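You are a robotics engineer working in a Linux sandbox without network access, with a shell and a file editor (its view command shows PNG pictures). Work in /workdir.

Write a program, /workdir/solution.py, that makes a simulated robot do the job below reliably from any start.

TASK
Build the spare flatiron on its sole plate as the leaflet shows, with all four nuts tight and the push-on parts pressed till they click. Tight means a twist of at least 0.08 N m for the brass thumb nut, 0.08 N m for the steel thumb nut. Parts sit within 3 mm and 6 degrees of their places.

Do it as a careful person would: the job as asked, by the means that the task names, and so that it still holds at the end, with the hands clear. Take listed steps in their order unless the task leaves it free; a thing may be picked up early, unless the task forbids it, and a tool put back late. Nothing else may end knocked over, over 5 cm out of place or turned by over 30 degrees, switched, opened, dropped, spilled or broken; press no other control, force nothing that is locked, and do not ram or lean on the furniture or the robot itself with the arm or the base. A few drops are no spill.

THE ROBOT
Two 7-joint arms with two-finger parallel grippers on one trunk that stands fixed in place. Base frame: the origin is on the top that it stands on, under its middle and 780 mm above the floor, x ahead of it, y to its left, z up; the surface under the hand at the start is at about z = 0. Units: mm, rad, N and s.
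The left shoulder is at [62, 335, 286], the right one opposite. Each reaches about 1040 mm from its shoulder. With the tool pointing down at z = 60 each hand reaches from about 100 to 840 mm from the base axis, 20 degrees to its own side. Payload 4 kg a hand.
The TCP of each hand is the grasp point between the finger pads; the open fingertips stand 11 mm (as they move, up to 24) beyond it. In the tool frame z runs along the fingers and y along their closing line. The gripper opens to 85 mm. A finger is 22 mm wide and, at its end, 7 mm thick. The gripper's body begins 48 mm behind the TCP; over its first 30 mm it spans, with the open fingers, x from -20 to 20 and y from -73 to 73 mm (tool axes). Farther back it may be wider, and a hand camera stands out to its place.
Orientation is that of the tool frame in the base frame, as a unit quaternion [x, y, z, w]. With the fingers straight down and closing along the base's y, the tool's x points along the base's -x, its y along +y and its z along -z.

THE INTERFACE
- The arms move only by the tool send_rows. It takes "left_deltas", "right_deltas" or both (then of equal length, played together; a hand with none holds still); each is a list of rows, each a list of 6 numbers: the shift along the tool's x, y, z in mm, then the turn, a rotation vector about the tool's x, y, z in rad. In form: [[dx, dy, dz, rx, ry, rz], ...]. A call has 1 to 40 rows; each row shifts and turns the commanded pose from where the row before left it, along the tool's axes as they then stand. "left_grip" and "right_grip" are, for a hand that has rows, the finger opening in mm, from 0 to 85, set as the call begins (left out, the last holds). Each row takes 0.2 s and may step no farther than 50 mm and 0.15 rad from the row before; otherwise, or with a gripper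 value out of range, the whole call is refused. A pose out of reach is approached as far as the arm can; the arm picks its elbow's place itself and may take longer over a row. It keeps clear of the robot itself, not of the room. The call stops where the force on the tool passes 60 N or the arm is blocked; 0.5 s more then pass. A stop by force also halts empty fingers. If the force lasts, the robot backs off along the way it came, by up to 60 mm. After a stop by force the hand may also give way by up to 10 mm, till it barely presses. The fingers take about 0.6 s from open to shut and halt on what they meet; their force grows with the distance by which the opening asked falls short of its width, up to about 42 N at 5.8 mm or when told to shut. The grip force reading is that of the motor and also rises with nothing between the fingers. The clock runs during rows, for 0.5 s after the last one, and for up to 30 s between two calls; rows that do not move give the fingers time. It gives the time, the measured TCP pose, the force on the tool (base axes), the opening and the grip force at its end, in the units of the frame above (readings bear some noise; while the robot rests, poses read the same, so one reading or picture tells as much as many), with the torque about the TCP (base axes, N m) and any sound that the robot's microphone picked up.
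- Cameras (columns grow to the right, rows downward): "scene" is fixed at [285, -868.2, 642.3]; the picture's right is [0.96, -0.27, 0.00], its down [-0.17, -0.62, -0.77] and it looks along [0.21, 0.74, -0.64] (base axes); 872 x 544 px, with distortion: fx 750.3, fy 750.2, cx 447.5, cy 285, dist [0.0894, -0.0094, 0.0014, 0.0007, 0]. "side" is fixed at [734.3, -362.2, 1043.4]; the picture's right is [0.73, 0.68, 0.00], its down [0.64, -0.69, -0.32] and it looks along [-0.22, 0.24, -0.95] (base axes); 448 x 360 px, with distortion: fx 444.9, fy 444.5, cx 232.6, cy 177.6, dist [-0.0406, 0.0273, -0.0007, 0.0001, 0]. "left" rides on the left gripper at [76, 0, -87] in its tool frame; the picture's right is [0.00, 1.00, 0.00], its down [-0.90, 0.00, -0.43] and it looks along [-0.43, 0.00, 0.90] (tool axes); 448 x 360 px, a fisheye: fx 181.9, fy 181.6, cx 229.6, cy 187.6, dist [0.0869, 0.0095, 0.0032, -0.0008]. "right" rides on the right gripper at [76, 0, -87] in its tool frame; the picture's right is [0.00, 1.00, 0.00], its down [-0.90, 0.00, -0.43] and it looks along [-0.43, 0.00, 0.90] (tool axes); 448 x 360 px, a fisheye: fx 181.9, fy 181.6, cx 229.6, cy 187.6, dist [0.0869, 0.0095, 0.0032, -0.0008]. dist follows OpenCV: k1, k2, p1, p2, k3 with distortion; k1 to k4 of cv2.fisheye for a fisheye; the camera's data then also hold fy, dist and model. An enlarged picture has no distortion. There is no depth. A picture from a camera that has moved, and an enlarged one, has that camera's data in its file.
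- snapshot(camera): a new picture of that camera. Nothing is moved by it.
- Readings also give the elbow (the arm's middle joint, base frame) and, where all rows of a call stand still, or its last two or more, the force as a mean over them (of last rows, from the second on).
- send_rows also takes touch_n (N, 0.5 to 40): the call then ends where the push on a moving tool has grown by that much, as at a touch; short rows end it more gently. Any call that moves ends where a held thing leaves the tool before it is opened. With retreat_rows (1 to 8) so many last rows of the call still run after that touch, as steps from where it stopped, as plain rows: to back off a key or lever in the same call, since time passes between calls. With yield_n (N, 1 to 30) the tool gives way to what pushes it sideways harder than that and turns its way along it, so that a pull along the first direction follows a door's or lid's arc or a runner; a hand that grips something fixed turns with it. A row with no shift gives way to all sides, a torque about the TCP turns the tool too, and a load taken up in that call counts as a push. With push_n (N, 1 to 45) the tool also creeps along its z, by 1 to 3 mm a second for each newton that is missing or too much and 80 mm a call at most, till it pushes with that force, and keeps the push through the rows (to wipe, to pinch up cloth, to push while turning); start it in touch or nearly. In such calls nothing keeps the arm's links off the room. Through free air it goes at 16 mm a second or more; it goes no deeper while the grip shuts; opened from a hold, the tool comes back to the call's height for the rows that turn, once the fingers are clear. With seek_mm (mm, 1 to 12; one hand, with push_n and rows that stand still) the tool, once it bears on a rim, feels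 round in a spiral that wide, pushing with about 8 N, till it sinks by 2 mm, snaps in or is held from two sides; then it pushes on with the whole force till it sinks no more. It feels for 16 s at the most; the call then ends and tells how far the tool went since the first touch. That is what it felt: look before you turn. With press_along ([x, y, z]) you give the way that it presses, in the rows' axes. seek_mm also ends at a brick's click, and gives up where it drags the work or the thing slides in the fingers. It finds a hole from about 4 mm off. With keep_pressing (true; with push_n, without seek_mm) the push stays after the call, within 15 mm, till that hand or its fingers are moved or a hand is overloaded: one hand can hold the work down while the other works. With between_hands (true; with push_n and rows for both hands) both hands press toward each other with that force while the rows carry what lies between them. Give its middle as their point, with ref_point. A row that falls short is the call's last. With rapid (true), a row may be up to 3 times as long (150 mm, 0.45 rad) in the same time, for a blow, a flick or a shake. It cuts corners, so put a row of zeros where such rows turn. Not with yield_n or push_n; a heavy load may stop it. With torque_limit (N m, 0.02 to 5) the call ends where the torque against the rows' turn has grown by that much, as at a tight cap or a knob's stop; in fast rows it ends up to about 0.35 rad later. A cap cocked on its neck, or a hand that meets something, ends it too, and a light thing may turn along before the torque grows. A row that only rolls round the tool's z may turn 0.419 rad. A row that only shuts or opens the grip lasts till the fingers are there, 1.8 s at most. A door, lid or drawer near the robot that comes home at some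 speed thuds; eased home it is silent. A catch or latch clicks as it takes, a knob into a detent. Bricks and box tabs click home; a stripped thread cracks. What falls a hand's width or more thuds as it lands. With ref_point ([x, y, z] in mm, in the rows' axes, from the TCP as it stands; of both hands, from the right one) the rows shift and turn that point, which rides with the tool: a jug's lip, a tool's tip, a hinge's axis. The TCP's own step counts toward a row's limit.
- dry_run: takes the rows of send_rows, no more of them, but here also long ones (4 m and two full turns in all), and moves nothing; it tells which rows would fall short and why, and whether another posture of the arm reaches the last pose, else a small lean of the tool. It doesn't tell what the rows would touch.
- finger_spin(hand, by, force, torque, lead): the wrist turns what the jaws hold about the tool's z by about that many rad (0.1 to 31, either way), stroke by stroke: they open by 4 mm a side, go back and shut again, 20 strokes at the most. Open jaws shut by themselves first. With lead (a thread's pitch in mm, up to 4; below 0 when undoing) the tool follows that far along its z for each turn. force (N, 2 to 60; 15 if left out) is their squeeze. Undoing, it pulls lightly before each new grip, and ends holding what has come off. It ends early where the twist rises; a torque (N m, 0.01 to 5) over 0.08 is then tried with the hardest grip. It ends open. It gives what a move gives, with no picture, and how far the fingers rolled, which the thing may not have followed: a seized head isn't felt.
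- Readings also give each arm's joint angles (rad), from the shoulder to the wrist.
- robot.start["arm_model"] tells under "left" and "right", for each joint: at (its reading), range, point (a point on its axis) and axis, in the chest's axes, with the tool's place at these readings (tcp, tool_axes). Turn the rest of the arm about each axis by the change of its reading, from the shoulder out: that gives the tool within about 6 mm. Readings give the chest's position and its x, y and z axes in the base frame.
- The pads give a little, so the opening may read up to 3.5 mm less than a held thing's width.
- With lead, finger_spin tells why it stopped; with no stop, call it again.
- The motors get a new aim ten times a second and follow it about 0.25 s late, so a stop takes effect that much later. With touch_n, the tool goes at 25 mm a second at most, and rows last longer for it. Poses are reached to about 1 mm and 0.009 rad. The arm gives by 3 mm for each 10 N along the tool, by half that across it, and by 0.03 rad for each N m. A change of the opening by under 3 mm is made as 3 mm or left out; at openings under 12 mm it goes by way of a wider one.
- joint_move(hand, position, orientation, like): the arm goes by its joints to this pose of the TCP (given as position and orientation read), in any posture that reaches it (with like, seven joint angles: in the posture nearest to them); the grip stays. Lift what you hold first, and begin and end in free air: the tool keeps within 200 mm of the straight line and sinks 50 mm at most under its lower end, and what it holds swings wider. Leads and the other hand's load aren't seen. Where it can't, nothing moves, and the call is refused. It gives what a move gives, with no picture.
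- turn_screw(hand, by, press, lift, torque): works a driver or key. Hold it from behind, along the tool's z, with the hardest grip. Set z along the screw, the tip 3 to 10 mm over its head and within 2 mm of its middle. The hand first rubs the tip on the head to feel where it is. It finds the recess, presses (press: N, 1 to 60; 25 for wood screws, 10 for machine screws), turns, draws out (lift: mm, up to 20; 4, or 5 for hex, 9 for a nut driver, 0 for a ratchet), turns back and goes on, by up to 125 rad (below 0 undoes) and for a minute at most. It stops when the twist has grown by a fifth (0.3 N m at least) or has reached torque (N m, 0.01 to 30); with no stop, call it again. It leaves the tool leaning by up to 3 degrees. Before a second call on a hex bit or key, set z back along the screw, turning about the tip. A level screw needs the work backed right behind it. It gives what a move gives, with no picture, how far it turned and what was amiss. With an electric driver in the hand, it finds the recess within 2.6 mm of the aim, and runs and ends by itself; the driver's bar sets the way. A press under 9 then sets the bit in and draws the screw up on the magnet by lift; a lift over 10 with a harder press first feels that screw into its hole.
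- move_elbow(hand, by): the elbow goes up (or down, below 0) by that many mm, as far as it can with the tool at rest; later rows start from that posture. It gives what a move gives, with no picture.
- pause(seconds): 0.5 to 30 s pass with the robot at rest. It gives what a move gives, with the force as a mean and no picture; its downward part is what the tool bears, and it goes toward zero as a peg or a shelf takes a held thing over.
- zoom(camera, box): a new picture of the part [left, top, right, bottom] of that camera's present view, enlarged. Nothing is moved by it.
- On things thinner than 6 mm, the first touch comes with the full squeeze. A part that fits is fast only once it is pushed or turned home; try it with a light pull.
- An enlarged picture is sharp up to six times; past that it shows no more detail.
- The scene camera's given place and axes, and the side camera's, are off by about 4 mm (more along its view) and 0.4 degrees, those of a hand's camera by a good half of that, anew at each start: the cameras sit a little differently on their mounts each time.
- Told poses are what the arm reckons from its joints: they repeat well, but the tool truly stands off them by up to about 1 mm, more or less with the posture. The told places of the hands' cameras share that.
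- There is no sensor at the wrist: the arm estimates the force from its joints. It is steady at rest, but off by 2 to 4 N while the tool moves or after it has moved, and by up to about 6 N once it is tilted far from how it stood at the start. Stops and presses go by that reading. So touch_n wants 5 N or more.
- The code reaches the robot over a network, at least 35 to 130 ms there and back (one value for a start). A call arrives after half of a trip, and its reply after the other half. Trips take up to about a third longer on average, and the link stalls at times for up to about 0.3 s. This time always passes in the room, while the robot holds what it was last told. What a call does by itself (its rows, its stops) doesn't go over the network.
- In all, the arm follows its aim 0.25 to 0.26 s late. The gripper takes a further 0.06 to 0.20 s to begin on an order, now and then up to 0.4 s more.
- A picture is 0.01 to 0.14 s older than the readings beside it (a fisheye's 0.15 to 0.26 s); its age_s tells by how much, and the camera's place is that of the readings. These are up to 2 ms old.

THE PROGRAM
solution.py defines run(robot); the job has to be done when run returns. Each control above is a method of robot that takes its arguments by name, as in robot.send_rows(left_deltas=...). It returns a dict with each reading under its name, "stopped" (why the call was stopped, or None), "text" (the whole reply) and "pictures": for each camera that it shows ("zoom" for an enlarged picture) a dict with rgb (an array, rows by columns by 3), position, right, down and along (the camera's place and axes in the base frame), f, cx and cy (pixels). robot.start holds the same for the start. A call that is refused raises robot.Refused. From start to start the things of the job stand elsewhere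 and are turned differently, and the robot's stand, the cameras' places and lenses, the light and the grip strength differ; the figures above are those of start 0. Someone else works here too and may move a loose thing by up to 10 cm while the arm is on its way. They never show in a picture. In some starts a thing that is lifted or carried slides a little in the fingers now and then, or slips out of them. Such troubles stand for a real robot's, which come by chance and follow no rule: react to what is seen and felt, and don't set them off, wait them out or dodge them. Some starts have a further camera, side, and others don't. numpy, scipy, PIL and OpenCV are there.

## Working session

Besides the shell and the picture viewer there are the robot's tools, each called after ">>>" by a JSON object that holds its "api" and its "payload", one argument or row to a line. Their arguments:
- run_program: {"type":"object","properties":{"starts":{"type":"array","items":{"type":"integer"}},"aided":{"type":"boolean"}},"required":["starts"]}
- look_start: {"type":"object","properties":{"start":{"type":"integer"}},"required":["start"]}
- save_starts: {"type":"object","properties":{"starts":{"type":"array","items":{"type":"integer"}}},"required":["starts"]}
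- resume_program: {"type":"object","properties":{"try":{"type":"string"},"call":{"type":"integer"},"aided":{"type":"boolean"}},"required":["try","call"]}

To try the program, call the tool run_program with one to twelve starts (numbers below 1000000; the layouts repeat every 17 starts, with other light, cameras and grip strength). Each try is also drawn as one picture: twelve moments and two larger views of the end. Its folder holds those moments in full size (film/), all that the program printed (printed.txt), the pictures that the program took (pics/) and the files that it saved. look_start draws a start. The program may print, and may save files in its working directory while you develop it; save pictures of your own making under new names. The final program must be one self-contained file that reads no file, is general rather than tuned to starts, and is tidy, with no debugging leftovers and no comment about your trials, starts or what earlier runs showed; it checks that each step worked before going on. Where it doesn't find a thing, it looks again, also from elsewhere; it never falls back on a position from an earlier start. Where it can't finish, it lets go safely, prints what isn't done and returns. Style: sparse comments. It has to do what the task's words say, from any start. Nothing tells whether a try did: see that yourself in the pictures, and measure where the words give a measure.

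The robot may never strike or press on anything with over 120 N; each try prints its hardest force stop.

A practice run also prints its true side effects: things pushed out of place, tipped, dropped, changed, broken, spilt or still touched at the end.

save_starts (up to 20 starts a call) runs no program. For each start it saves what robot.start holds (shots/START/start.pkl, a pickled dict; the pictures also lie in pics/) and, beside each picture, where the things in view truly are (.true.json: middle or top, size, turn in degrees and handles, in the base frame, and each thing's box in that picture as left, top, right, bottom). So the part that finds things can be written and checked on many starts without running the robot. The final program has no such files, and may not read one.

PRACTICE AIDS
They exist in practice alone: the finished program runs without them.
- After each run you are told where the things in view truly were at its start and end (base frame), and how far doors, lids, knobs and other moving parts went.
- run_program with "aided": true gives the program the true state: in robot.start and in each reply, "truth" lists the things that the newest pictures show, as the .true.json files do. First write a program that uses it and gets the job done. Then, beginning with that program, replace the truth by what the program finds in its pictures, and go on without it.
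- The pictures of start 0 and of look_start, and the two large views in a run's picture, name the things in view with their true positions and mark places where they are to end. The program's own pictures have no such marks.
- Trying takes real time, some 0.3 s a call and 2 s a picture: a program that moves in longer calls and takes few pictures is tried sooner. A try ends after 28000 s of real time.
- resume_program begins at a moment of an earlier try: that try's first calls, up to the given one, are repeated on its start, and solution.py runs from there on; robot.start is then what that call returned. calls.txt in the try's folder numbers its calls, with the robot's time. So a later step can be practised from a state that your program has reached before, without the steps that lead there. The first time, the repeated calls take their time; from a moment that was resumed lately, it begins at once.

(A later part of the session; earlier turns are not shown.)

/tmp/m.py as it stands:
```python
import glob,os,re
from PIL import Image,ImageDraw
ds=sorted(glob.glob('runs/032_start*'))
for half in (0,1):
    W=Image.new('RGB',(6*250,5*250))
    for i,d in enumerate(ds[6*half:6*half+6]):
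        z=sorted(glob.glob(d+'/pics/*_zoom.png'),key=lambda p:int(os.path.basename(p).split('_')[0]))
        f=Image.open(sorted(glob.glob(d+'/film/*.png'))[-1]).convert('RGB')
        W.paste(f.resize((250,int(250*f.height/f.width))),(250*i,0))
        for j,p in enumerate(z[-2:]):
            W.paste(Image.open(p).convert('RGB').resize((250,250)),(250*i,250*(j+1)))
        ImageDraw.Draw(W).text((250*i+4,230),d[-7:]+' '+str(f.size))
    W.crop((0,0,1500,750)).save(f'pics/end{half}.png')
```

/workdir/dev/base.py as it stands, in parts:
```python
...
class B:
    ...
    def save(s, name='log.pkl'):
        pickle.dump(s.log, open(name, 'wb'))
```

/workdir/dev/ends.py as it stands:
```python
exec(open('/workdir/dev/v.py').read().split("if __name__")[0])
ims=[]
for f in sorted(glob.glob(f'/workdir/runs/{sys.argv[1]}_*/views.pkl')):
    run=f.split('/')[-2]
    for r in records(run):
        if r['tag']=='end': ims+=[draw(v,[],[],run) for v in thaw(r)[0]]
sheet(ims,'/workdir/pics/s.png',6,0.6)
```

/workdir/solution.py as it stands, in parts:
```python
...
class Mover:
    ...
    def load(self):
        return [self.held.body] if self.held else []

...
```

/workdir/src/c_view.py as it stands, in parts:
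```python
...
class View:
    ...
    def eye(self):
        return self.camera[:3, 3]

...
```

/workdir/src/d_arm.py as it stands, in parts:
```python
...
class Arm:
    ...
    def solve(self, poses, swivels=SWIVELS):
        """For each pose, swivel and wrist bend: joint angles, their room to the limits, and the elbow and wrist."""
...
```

View /workdir/pics/end0.png

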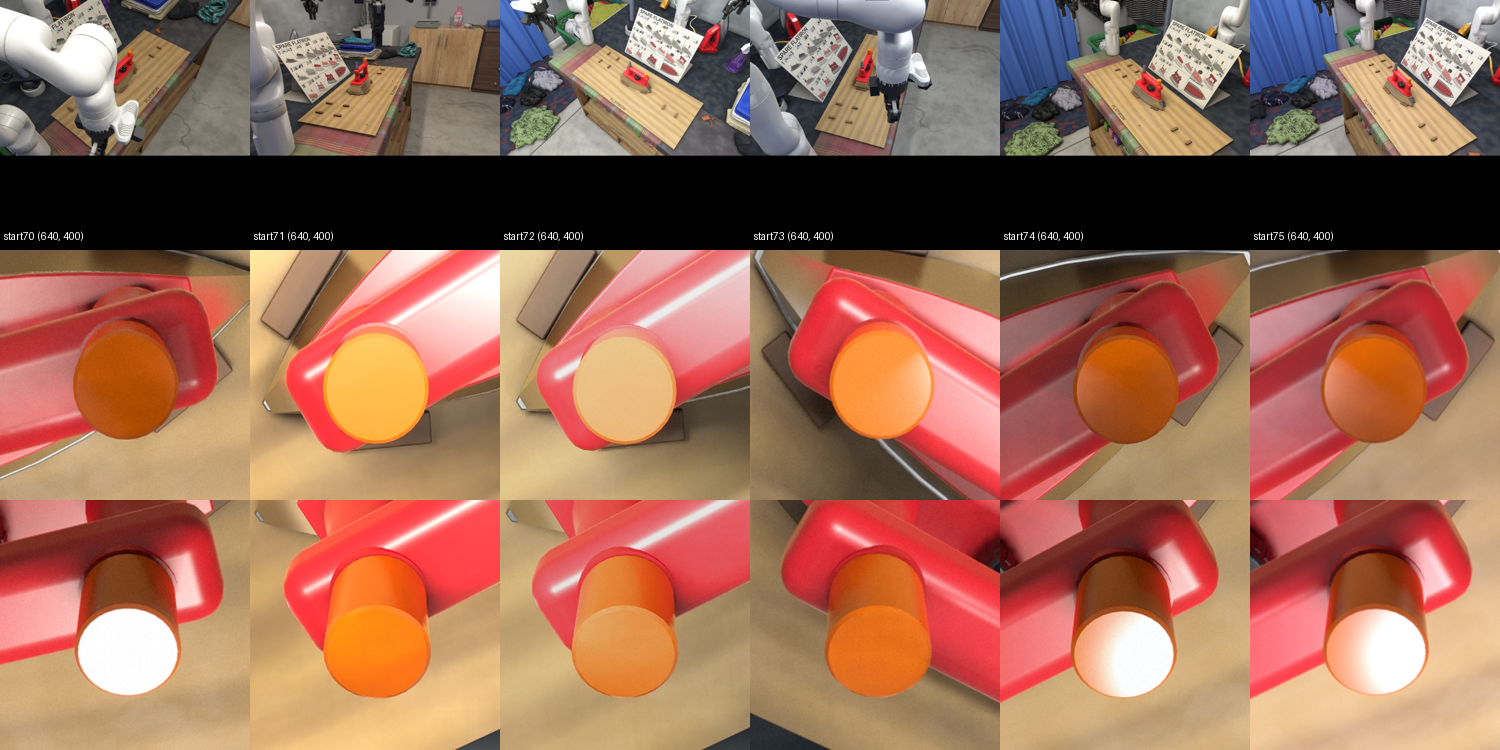

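View /workdir/pics/end1.png

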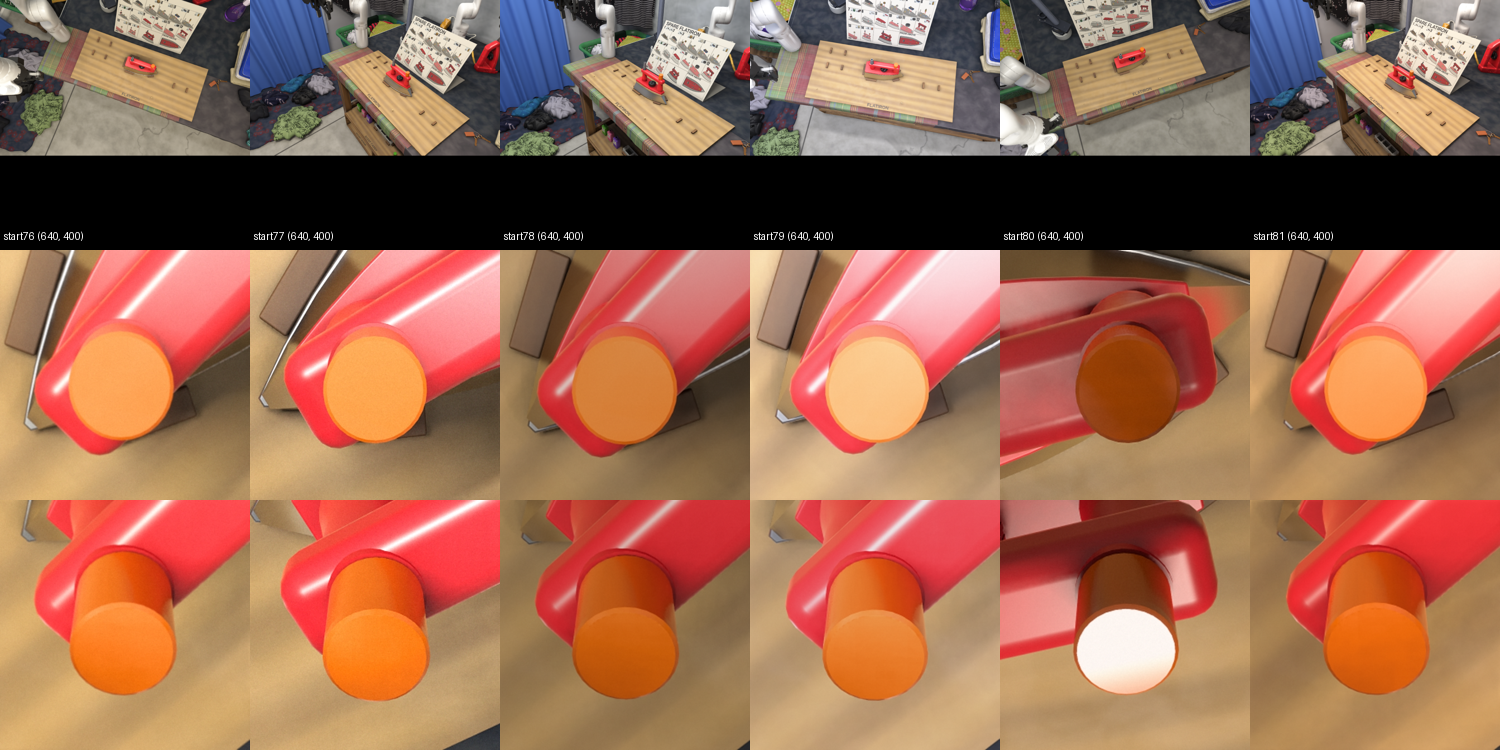

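```bash
cd /workdir; cat runs/032_start70/pics/997_zoom.json; echo; cat > /tmp/m2.py <<'EOF'
import glob,os,json,numpy as np
from PIL import Image,ImageDraw
ds=sorted(glob.glob('runs/032_start*'))
W=Image.new('RGB',(6*250,2*250))
for i,d in enumerate(ds):
    n=int(d[-2:]); c=np.array([443,10.5]) if n in(70,76,80) else np.array([478,-25])
    S=np.r_[c-58*np.array([.715,.7]),149]
    z=sorted(glob.glob(d+'/pics/*.json'),key=lambda p:int(os.path.basename(p).split('_')[0]))
    times={int(l.split()[0]):float(l.split()[1]) for l in open(d+'/calls.txt')}
    hit=[];wide=[]
    for p in z:
        j=json.load(open(p)); k=int(os.path.basename(p).split('_')[0])
        e,a=np.array(j['position']),np.array(j['along']); r=S-e
        if np.linalg.norm(r-a*(r@a))<6 and 'zoom' in p: hit.append(p)
        if e[2]>200 and j['f']<420 and k: wide.append(int(times[k]))
    W.paste(Image.open(hit[-1].replace('.json','.png')).convert('RGB').resize((250,250)),(250*(i%6),250*(i//6)))
    ImageDraw.Draw(W).text((250*(i%6)+4,250*(i//6)+4),str(n)+' '+os.path.basename(hit[-1]))
    print(n,len(z),wide)
W.save('pics/sleeves.png')
EOF
python3 /tmp/m2.py; grep -n "def stereo" -A22 solution.py; grep -n "def look_round" -A22 solution.py;  grep -n "def examine\|def confirm" -A16 solution.py
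```

```text
{"position": [496.5, -304.5, 145.9], "right": [-0.6365, -0.7713, 0.0039], "down": [-0.6101, 0.5065, 0.6093], "along": [-0.472, 0.3854, -0.7929], "f": 1671.3, "cx": 234.5, "cy": 710.8, "age_s": 0.213}
70 273 [2159, 2167]
71 296 []
72 261 []
73 276 [2140, 2144, 2177, 2179]
74 275 []
75 282 []
76 268 []
77 269 []
78 266 []
79 272 []
80 271 []
81 280 []
1753:    def stereo(self, point, radius, distance, axis=(0, 0, 0)):
1754-        """Two enlarged pictures of the place, or none."""
1755-        for _ in range(4):
1756-            merit, arm, poses = self.plan_stereo(point, distance, axis)
1757-            if merit < -50:
1758-                distance += 40
1759-                continue
1760-            self.take_over(arm)
1761-            try:
1762-                views = []
1763-                for T in poses:
1764-                    self.travel(arm, T, grip=85, still=3)
1765-                    views += self.look(arm, point, radius)
1766-                    self.world.shunned.append((arm, T, 0.7))
1767-                return views
1768-            except NoWay:
1769-                continue
1770-        return []
1771-
1772-    def survey(self):
1773-        """Looks over the board and round it; each time with other, and more, views."""
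1774-        world, views, more = self.world, [], min(self.surveys, 2)
1775-        self.surveys += 1
1817:    def look_round(self, point, kind, hints=(), bar=LIKELY):
1818-        """Renews what is known to lie within a hand's length of the point, seeking this kind of part and all lost ones."""
1819-        views = self.stereo(point, 140, 230)
1820-        if len(views) < 2:
1821-            return
1822-        hints = list(hints)
1823-        for body in self.loose + self.leads:
1824-            if np.linalg.norm(body.middle - point) < 125 and len(showing(views, body.middle, 5)) == 2:
1825-                screens = self.screens(body)
1826-                if body.kind is kind or body in self.loose and GONE > judged(
1827-                        body.kind, refined(body, views, screens, self.world.floors, 3), views, screens).score:
1828-                    hints.append(body)
1829-        self.forget(hints)
1830-        self.review(views, self.square(point, 135), [kind, *self.lacking(self.world.bodies)], hints, bar=bar)
1831-        for body in hints:
1832-            body.sure = False
1833-            self.leads += [body] * all(overlap(body, other) < 0.1 for other in self.loose + self.leads if other.kind is body.kind)
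1834-
1835-    def examine(self, body, bar):
1836-        """Makes sure from close by what lies where the body was seen, and which way round; tells whether it is such a part."""
1837-        point, lying = body.middle, body.kind.socket and abs(body.pose[2, 2]) < 0.7
1838-        views = self.stereo(point, 50, 97, body.pose[:3, 2] * bool(lying))
1839-        rivals = [b for b in self.loose + self.leads
1835:    def examine(self, body, bar):
1836-        """Makes sure from close by what lies where the body was seen, and which way round; tells whether it is such a part."""
1837-        point, lying = body.middle, body.kind.socket and abs(body.pose[2, 2]) < 0.7
1838-        views = self.stereo(point, 50, 97, body.pose[:3, 2] * bool(lying))
1839-        rivals = [b for b in self.loose + self.leads
1840-                  if not b.sure and (np.linalg.norm(b.middle - point) < 12 or overlap(b, body) > 0.1)]
1841-        self.forget(rivals)
1842-        if len(views) < 2:
1843-            return False
1844-        others = [] if body.handled else self.lacking(b for b in self.world.bodies if b.sure or b in self.fixed)
1845-        found = self.review(views, self.square(point, 45), [body.kind, *others], rivals, [point], bar)
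1846-        for part in [part for part in found if np.linalg.norm(part.middle - point) < 20]:
1847-            wrong = upside_down(part, views) if part.kind.socket else part.kind is SPACER and part.tilt > np.pi / 2
1848-            part.sure = wrong is not None
1849-            if wrong:
1850-                part.pose = flipped(part.kind, part.pose)
1851-        return any(part.kind is body.kind for part in found)
```

View /workdir/pics/sleeves.png

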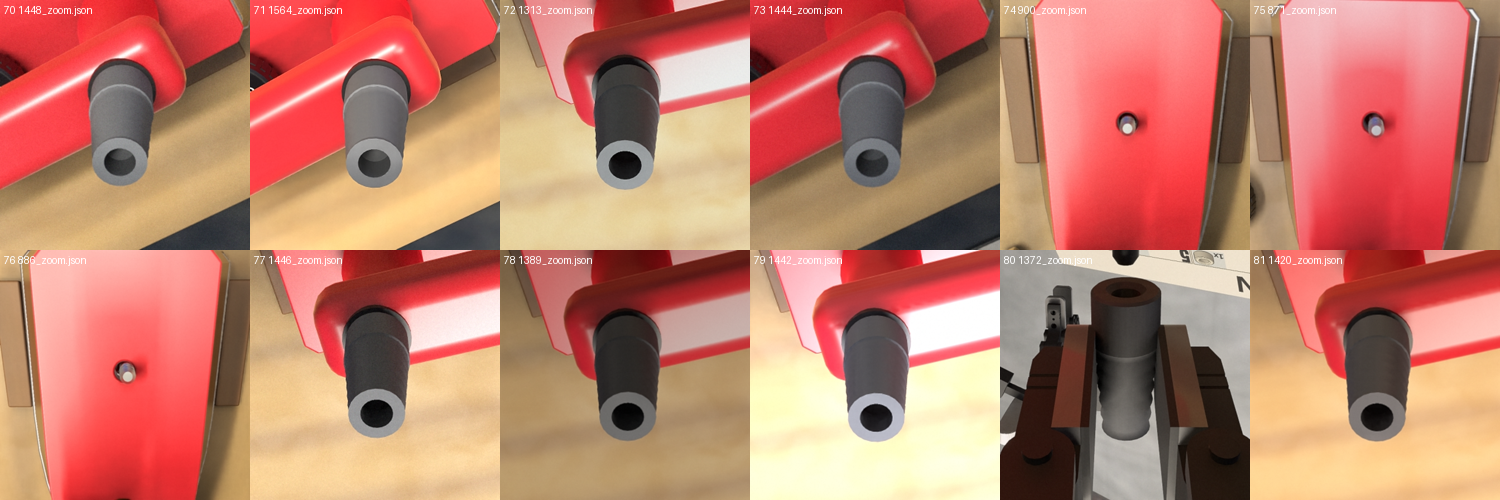

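```bash
cd /workdir; cat > /tmp/m2.py <<'EOF'
import glob,os,json,sys,numpy as np
from PIL import Image,ImageDraw
ds=sorted(glob.glob(f'runs/{sys.argv[1]}_start*'))
W=Image.new('RGB',(6*250,2*250))
for i,d in enumerate(ds):
    n=int(d.split('start')[1]); 
    z=sorted(glob.glob(d+'/pics/*_zoom.json'),key=lambda p:int(os.path.basename(p).split('_')[0]))
    zt=[float(l.split()[1]) for l in open(d+'/calls.txt') if l.split()[-1]=='zoom']
    assert len(zt)==len(z),(len(zt),len(z))
    R=[]
    for p,t in zip(z,zt):
        j=json.load(open(p)); w,h=Image.open(p.replace('.json','.png')).size
        e=np.array(j['position']); a=np.array(j['along'])+np.array(j['right'])*(w/2-j['cx'])/j['f']+np.array(j['down'])*(h/2-j['cy'])/j['f']; a/=np.linalg.norm(a)
        R.append((p,t,e,a,w/2/j['f']))
    # cap = meeting of the last two rays
    A=sum(np.eye(3)-np.outer(r[3],r[3]) for r in R[-2:]); b=sum((np.eye(3)-np.outer(r[3],r[3]))@r[2] for r in R[-2:]); C=np.linalg.solve(A,b)
    S=np.r_[C[:2]-112*np.array([.715,.7]),149]
    hit=[r for r in R[-24:] if np.linalg.norm(np.cross(S-r[2],r[3]))<9]
    wide=[(int(t),(e-a*(e[2]-10)/a[2])[:2].round().astype(int).tolist()) for p,t,e,a,s in R if a[2]<-.3 and s*(e[2]-10)/-a[2]>110 and t>150 and e[2]>190 and s>.45]
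    W.paste(Image.open(hit[-1][0].replace('.json','.png')).convert('RGB').resize((250,250)),(250*(i%6),250*(i//6)))
    ImageDraw.Draw(W).text((250*(i%6)+4,250*(i//6)+4),f'{n} {hit[-1][1]} s')
    print(n,len(z),C.round(),wide)
W.save('pics/sleeves.png')
EOF
python3 /tmp/m2.py 032; cp /tmp/m2.py dev/sleeves.py; cp /tmp/m.py dev/ends.py
```

```text
70 269 [480.  48. 138.] [(2085, [397, -255]), (2092, [365, -268]), (2128, [426, 43]), (2135, [463, 16]), (2139, [480, -118]), (2147, [475, -107])]
71 292 [518.  10. 144.] [(157, [668, -40]), (277, [488, -37]), (284, [483, -44]), (288, [346, -103]), (295, [356, -94]), (337, [499, -13]), (344, [493, -7]), (348, [377, -38]), (356, [386, -47]), (1007, [469, 5]), (1013, [477, -2]), (1024, [333, -446]), (1042, [332, -449]), (2357, [459, -188]), (2365, [470, -207]), (2404, [450, -177]), (2413, [464, -210])]
72 257 [520.  11. 146.] [(1291, [339, -135]), (1297, [345, -133]), (1985, [456, -179]), (1994, [469, -216])]
73 272 [518.  12. 150.] [(150, [670, -42]), (152, [825, 114]), (155, [821, 119]), (158, [694, 248]), (164, [693, 247]), (2044, [435, -221]), (2061, [434, -217]), (2112, [468, -206]), (2119, [480, -239])]
74 271 [516.  13. 144.] [(2131, [470, -214]), (2139, [474, -226]), (2183, [460, -184]), (2193, [472, -222])]
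75 278 [516.  10. 146.] [(2102, [469, -213]), (2109, [472, -222]), (2153, [457, -184]), (2163, [470, -223])]
76 264 [482.  47. 145.] [(2143, [433, -168]), (2150, [444, -201])]
77 265 [517.   9. 145.] [(1105, [473, 0]), (1112, [483, -9]), (1123, [362, -360]), (1139, [360, -364]), (2391, [471, -215]), (2399, [474, -225]), (2443, [460, -182]), (2453, [472, -221])]
78 262 [517.  10. 144.] [(1219, [492, -10]), (1227, [502, -24]), (1231, [487, -173]), (1239, [484, -168]), (2029, [425, -249]), (2037, [434, -282])]
79 268 [515.  15. 139.] [(2114, [466, -216]), (2122, [468, -227]), (2165, [458, -190]), (2175, [467, -226])]
80 267 [483.  47. 145.] [(1094, [466, 7]), (1102, [458, -8]), (1106, [434, -200]), (1113, [438, -190]), (2007, [433, -181]), (2015, [438, -191]), (2056, [410, -151]), (2064, [439, -181])]
81 276 [519.  11. 145.] [(1972, [470, -213]), (1980, [471, -224]), (2024, [457, -183]), (2033, [468, -222])]
```

View /workdir/pics/sleeves.png

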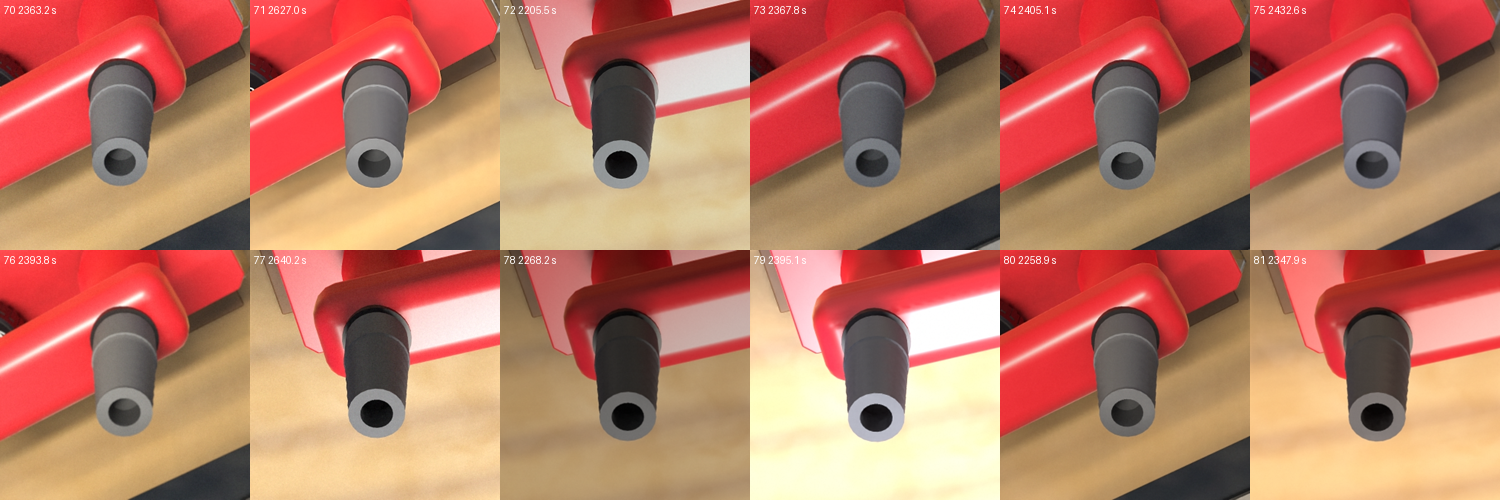

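```bash
cd /workdir; cat > dev/around.py <<'EOF'
import glob,os,json,sys,numpy as np
from PIL import Image,ImageDraw
run=sys.argv[1]; cases=[tuple(map(int,a.split(':'))) for a in sys.argv[3:]]
s=220; W=Image.new('RGB',(8*s,len(cases)*s))
for i,(n,t0) in enumerate(cases):
    d=f'runs/{run}_start{n}'
    z=sorted(glob.glob(d+'/pics/*_zoom.png'),key=lambda p:int(os.path.basename(p).split('_')[0]))
    C=[l.split() for l in open(d+'/calls.txt')]
    zt=[float(l[1]) for l in C if l[-1]=='zoom']
    k=int(np.searchsorted(zt,t0))
    for j,m in enumerate([k-4,k-3,k-2,k-1,k+2,k+3,k+4,k+5]):
        W.paste(Image.open(z[m]).convert('RGB').resize((s,s)),(s*j,s*i)); ImageDraw.Draw(W).text((s*j+4,s*i+4),f'{n} {zt[m]} s',fill=(0,255,0) if j<4 else (0,255,255))
    print(n,' '.join(f"{l[0]}:{l[1]}{l[-1][0]}" for l in C if zt[k-1]-.05<float(l[1])<=zt[k] and l[-1]!='dry_run'))
W.save(sys.argv[2])
EOF
python3 dev/around.py 032 pics/a.png 70:2128 71:277 71:337 71:1007; python3 dev/around.py 032 pics/b.png 77:1105 78:1219 80:1094 72:1291
```

```text
70 1191:2108.8z 1193:2112.3s 1194:2113.1s 1195:2114.7s 1196:2115.9s 1198:2119.4s 1199:2121.0s 1200:2122.8s 1201:2125.8s 1203:2128.2s 1204:2128.3z
71 153:251.8z 154:251.8z 156:253.9s 157:254.7s 158:256.4s 159:258.1s 161:261.9s 162:263.5s 163:265.3s 164:268.3s 166:269.8s 167:275.7j 169:277.2s 170:277.3z
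71 198:314.8z 200:316.9s 201:317.7s 202:319.3s 203:320.8s 205:323.1s 206:324.8s 207:326.8s 208:329.7s 210:331.4s 211:335.4j 213:336.9s 214:337.0z
71 523:986.2s 524:986.2z 525:988.4s 526:991.4s 528:992.9s 529:1005.6j 531:1007.1s 532:1007.2z
77 505:1083.2z 506:1085.5s 507:1088.5s 509:1090.1s 510:1103.7j 512:1105.3s 513:1105.4z
78 649:1212.2s 650:1212.2z 651:1214.3s 652:1217.2s 654:1219.6s 655:1219.6z
80 602:1085.7s 603:1085.7z 604:1086.6s 605:1088.6s 606:1089.8s 607:1091.0s 609:1094.0s 610:1094.0z
72 751:1284.4z 753:1291.4s 754:1291.5z
```

View /workdir/pics/a.png

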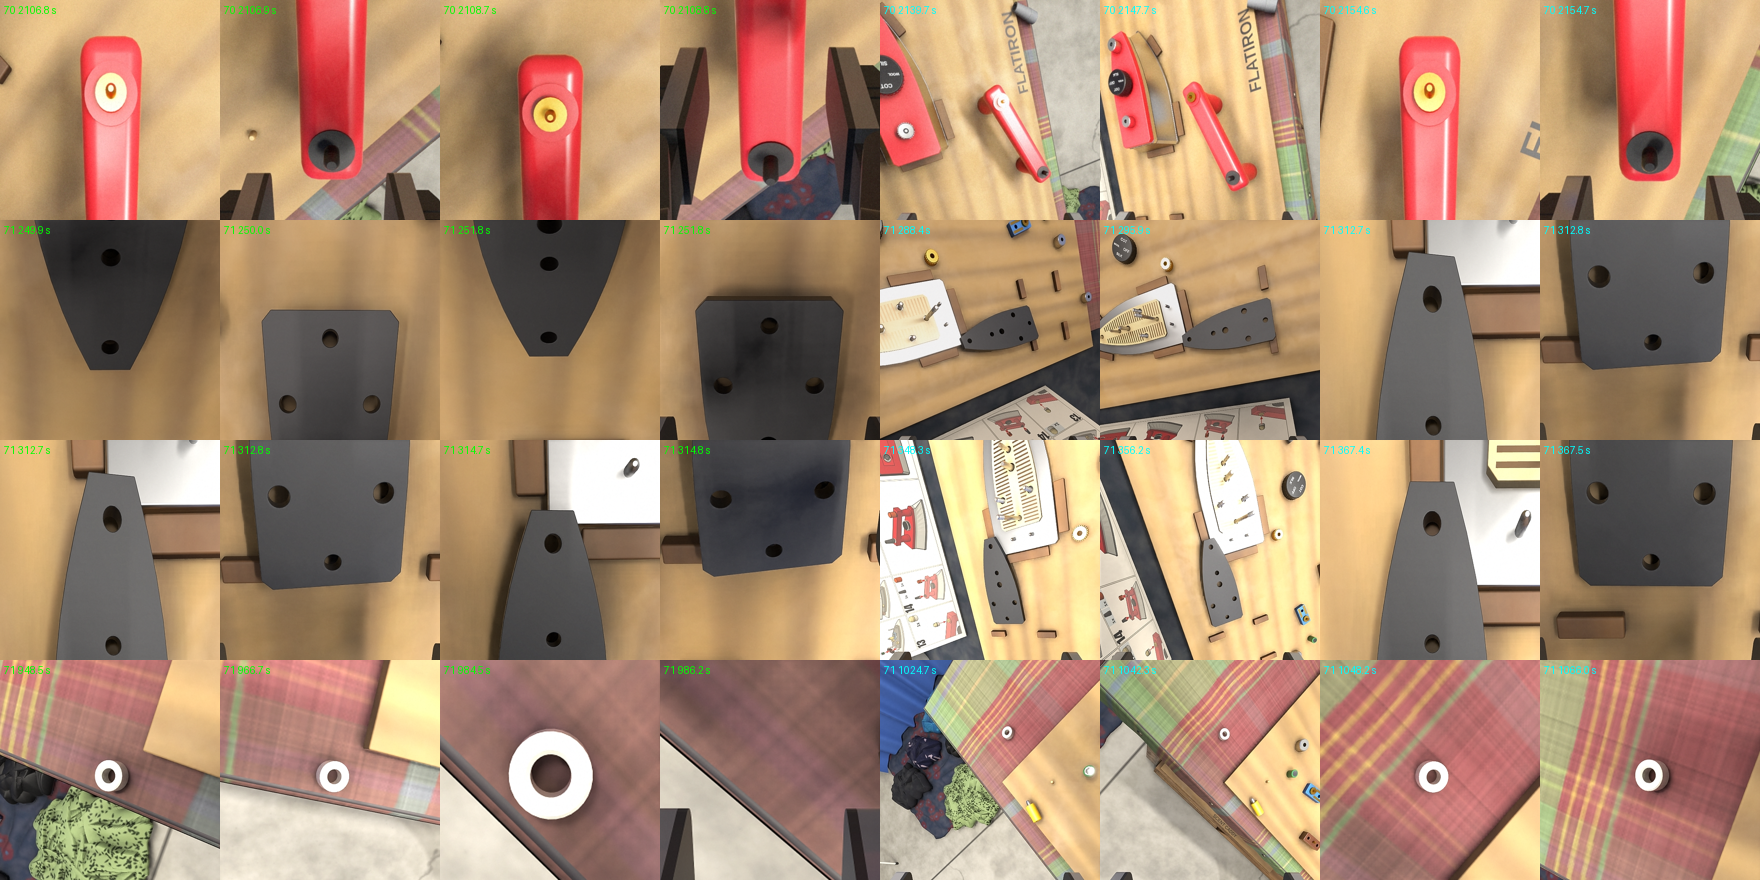

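View /workdir/pics/b.png

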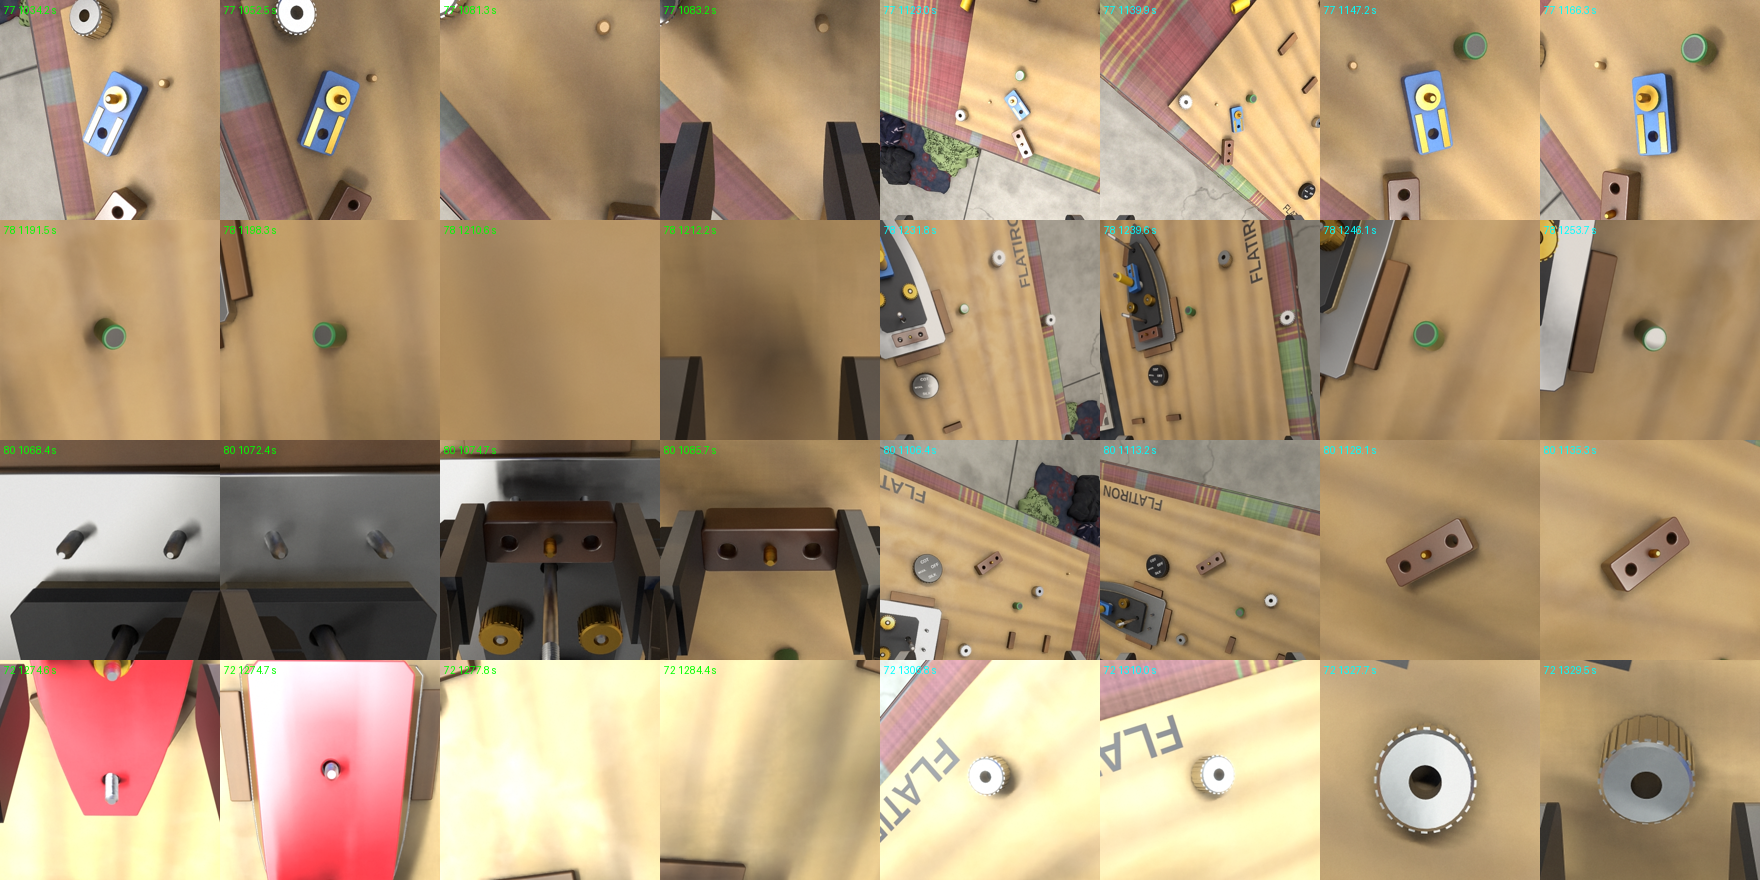

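```bash
cd /workdir; grep -n "def roll" -A22 src/d_arm.py; ls runs/027_start58; grep -h "roll" runs/027_start58/log.txt 2>/dev/null | sed -n 1,400p | tail -12 | cut -c1-200; sed -n '/ 1074.7 s/,/ 1085.7 s zoom/p' runs/032_start80/calls.txt | tr '\n' ';'
```

```text
221:    def roll(self, start, by, rate, grip):
222-        """From the start pose, turns the hand about its own axis once the fingers have moved; gives how far."""
223-        n = int(np.ceil(abs(by) / rate))
224-        rows = [[0.0] * 6] + self.rows([start], 5) + [[0.0] * 5 + [float(by / n)]] * n
225-        reply = self.rig.call('send_rows', **{f'{self.side}_deltas': rows, f'{self.side}_grip': float(grip)})
226-        self.aim = start @ pose(turn(Z, by))
227-        self.follow(reply['stopped'])
228-        if reply['stopped']:
229-            raise Trouble(reply['stopped'])
230-        return by + wrap(rotvec(start[:3, :3].T @ self.pose[:3, :3])[2] - by)
231-
232-    def raise_elbow(self, height):
233-        sag = height - self.reading('elbow')[2]
234-        if sag > 30:
235-            self.rig.call('move_elbow', hand=self.side, by=float(sag))
236-            self.follow()
237-
238-    def swing_to(self, T, like):
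239-        """Goes by the joints, in a posture like the given one or else in any; tells whether it got there."""
240-        place = dict(position=T[:3, 3].tolist(), orientation=Rotation.from_matrix(T[:3, :3]).as_quat().tolist())
241-        for posture in (dict(like=like.tolist()), {}):
242-            try:
243-                self.rig.call('joint_move', hand=self.side, **place, **posture)
calls.txt
film.png
log.txt
printed.txt
solution.py
state_0018_element.pkl
state_0143_plate.pkl
state_0180_left_brass_nut.pkl
state_0301_right_brass_nut.pkl
state_0416_spacer.pkl
state_0456_thermostat.pkl
state_0498_spindle.pkl
state_0548_block.pkl
state_0623_fuse.pkl
state_0704_cover.pkl
state_0752_deck.pkl
state_0789_front_steel_nut.pkl
state_0932_rear_steel_nut.pkl
state_1077_knob.pkl
state_1136_handle.pkl
state_1243_bulb.pkl
state_1338_sleeve.pkl
state_1416_cap.pkl
state_1470_end.pkl
trace.txt
596 1074.7 s send_rows;597 1074.7 s zoom;598 1076.4 s send_rows;599 1079.4 s send_rows;600 1079.8 s dry_run;601 1082.5 s send_rows;602 1085.7 s send_rows;603 1085.7 s zoom;
```

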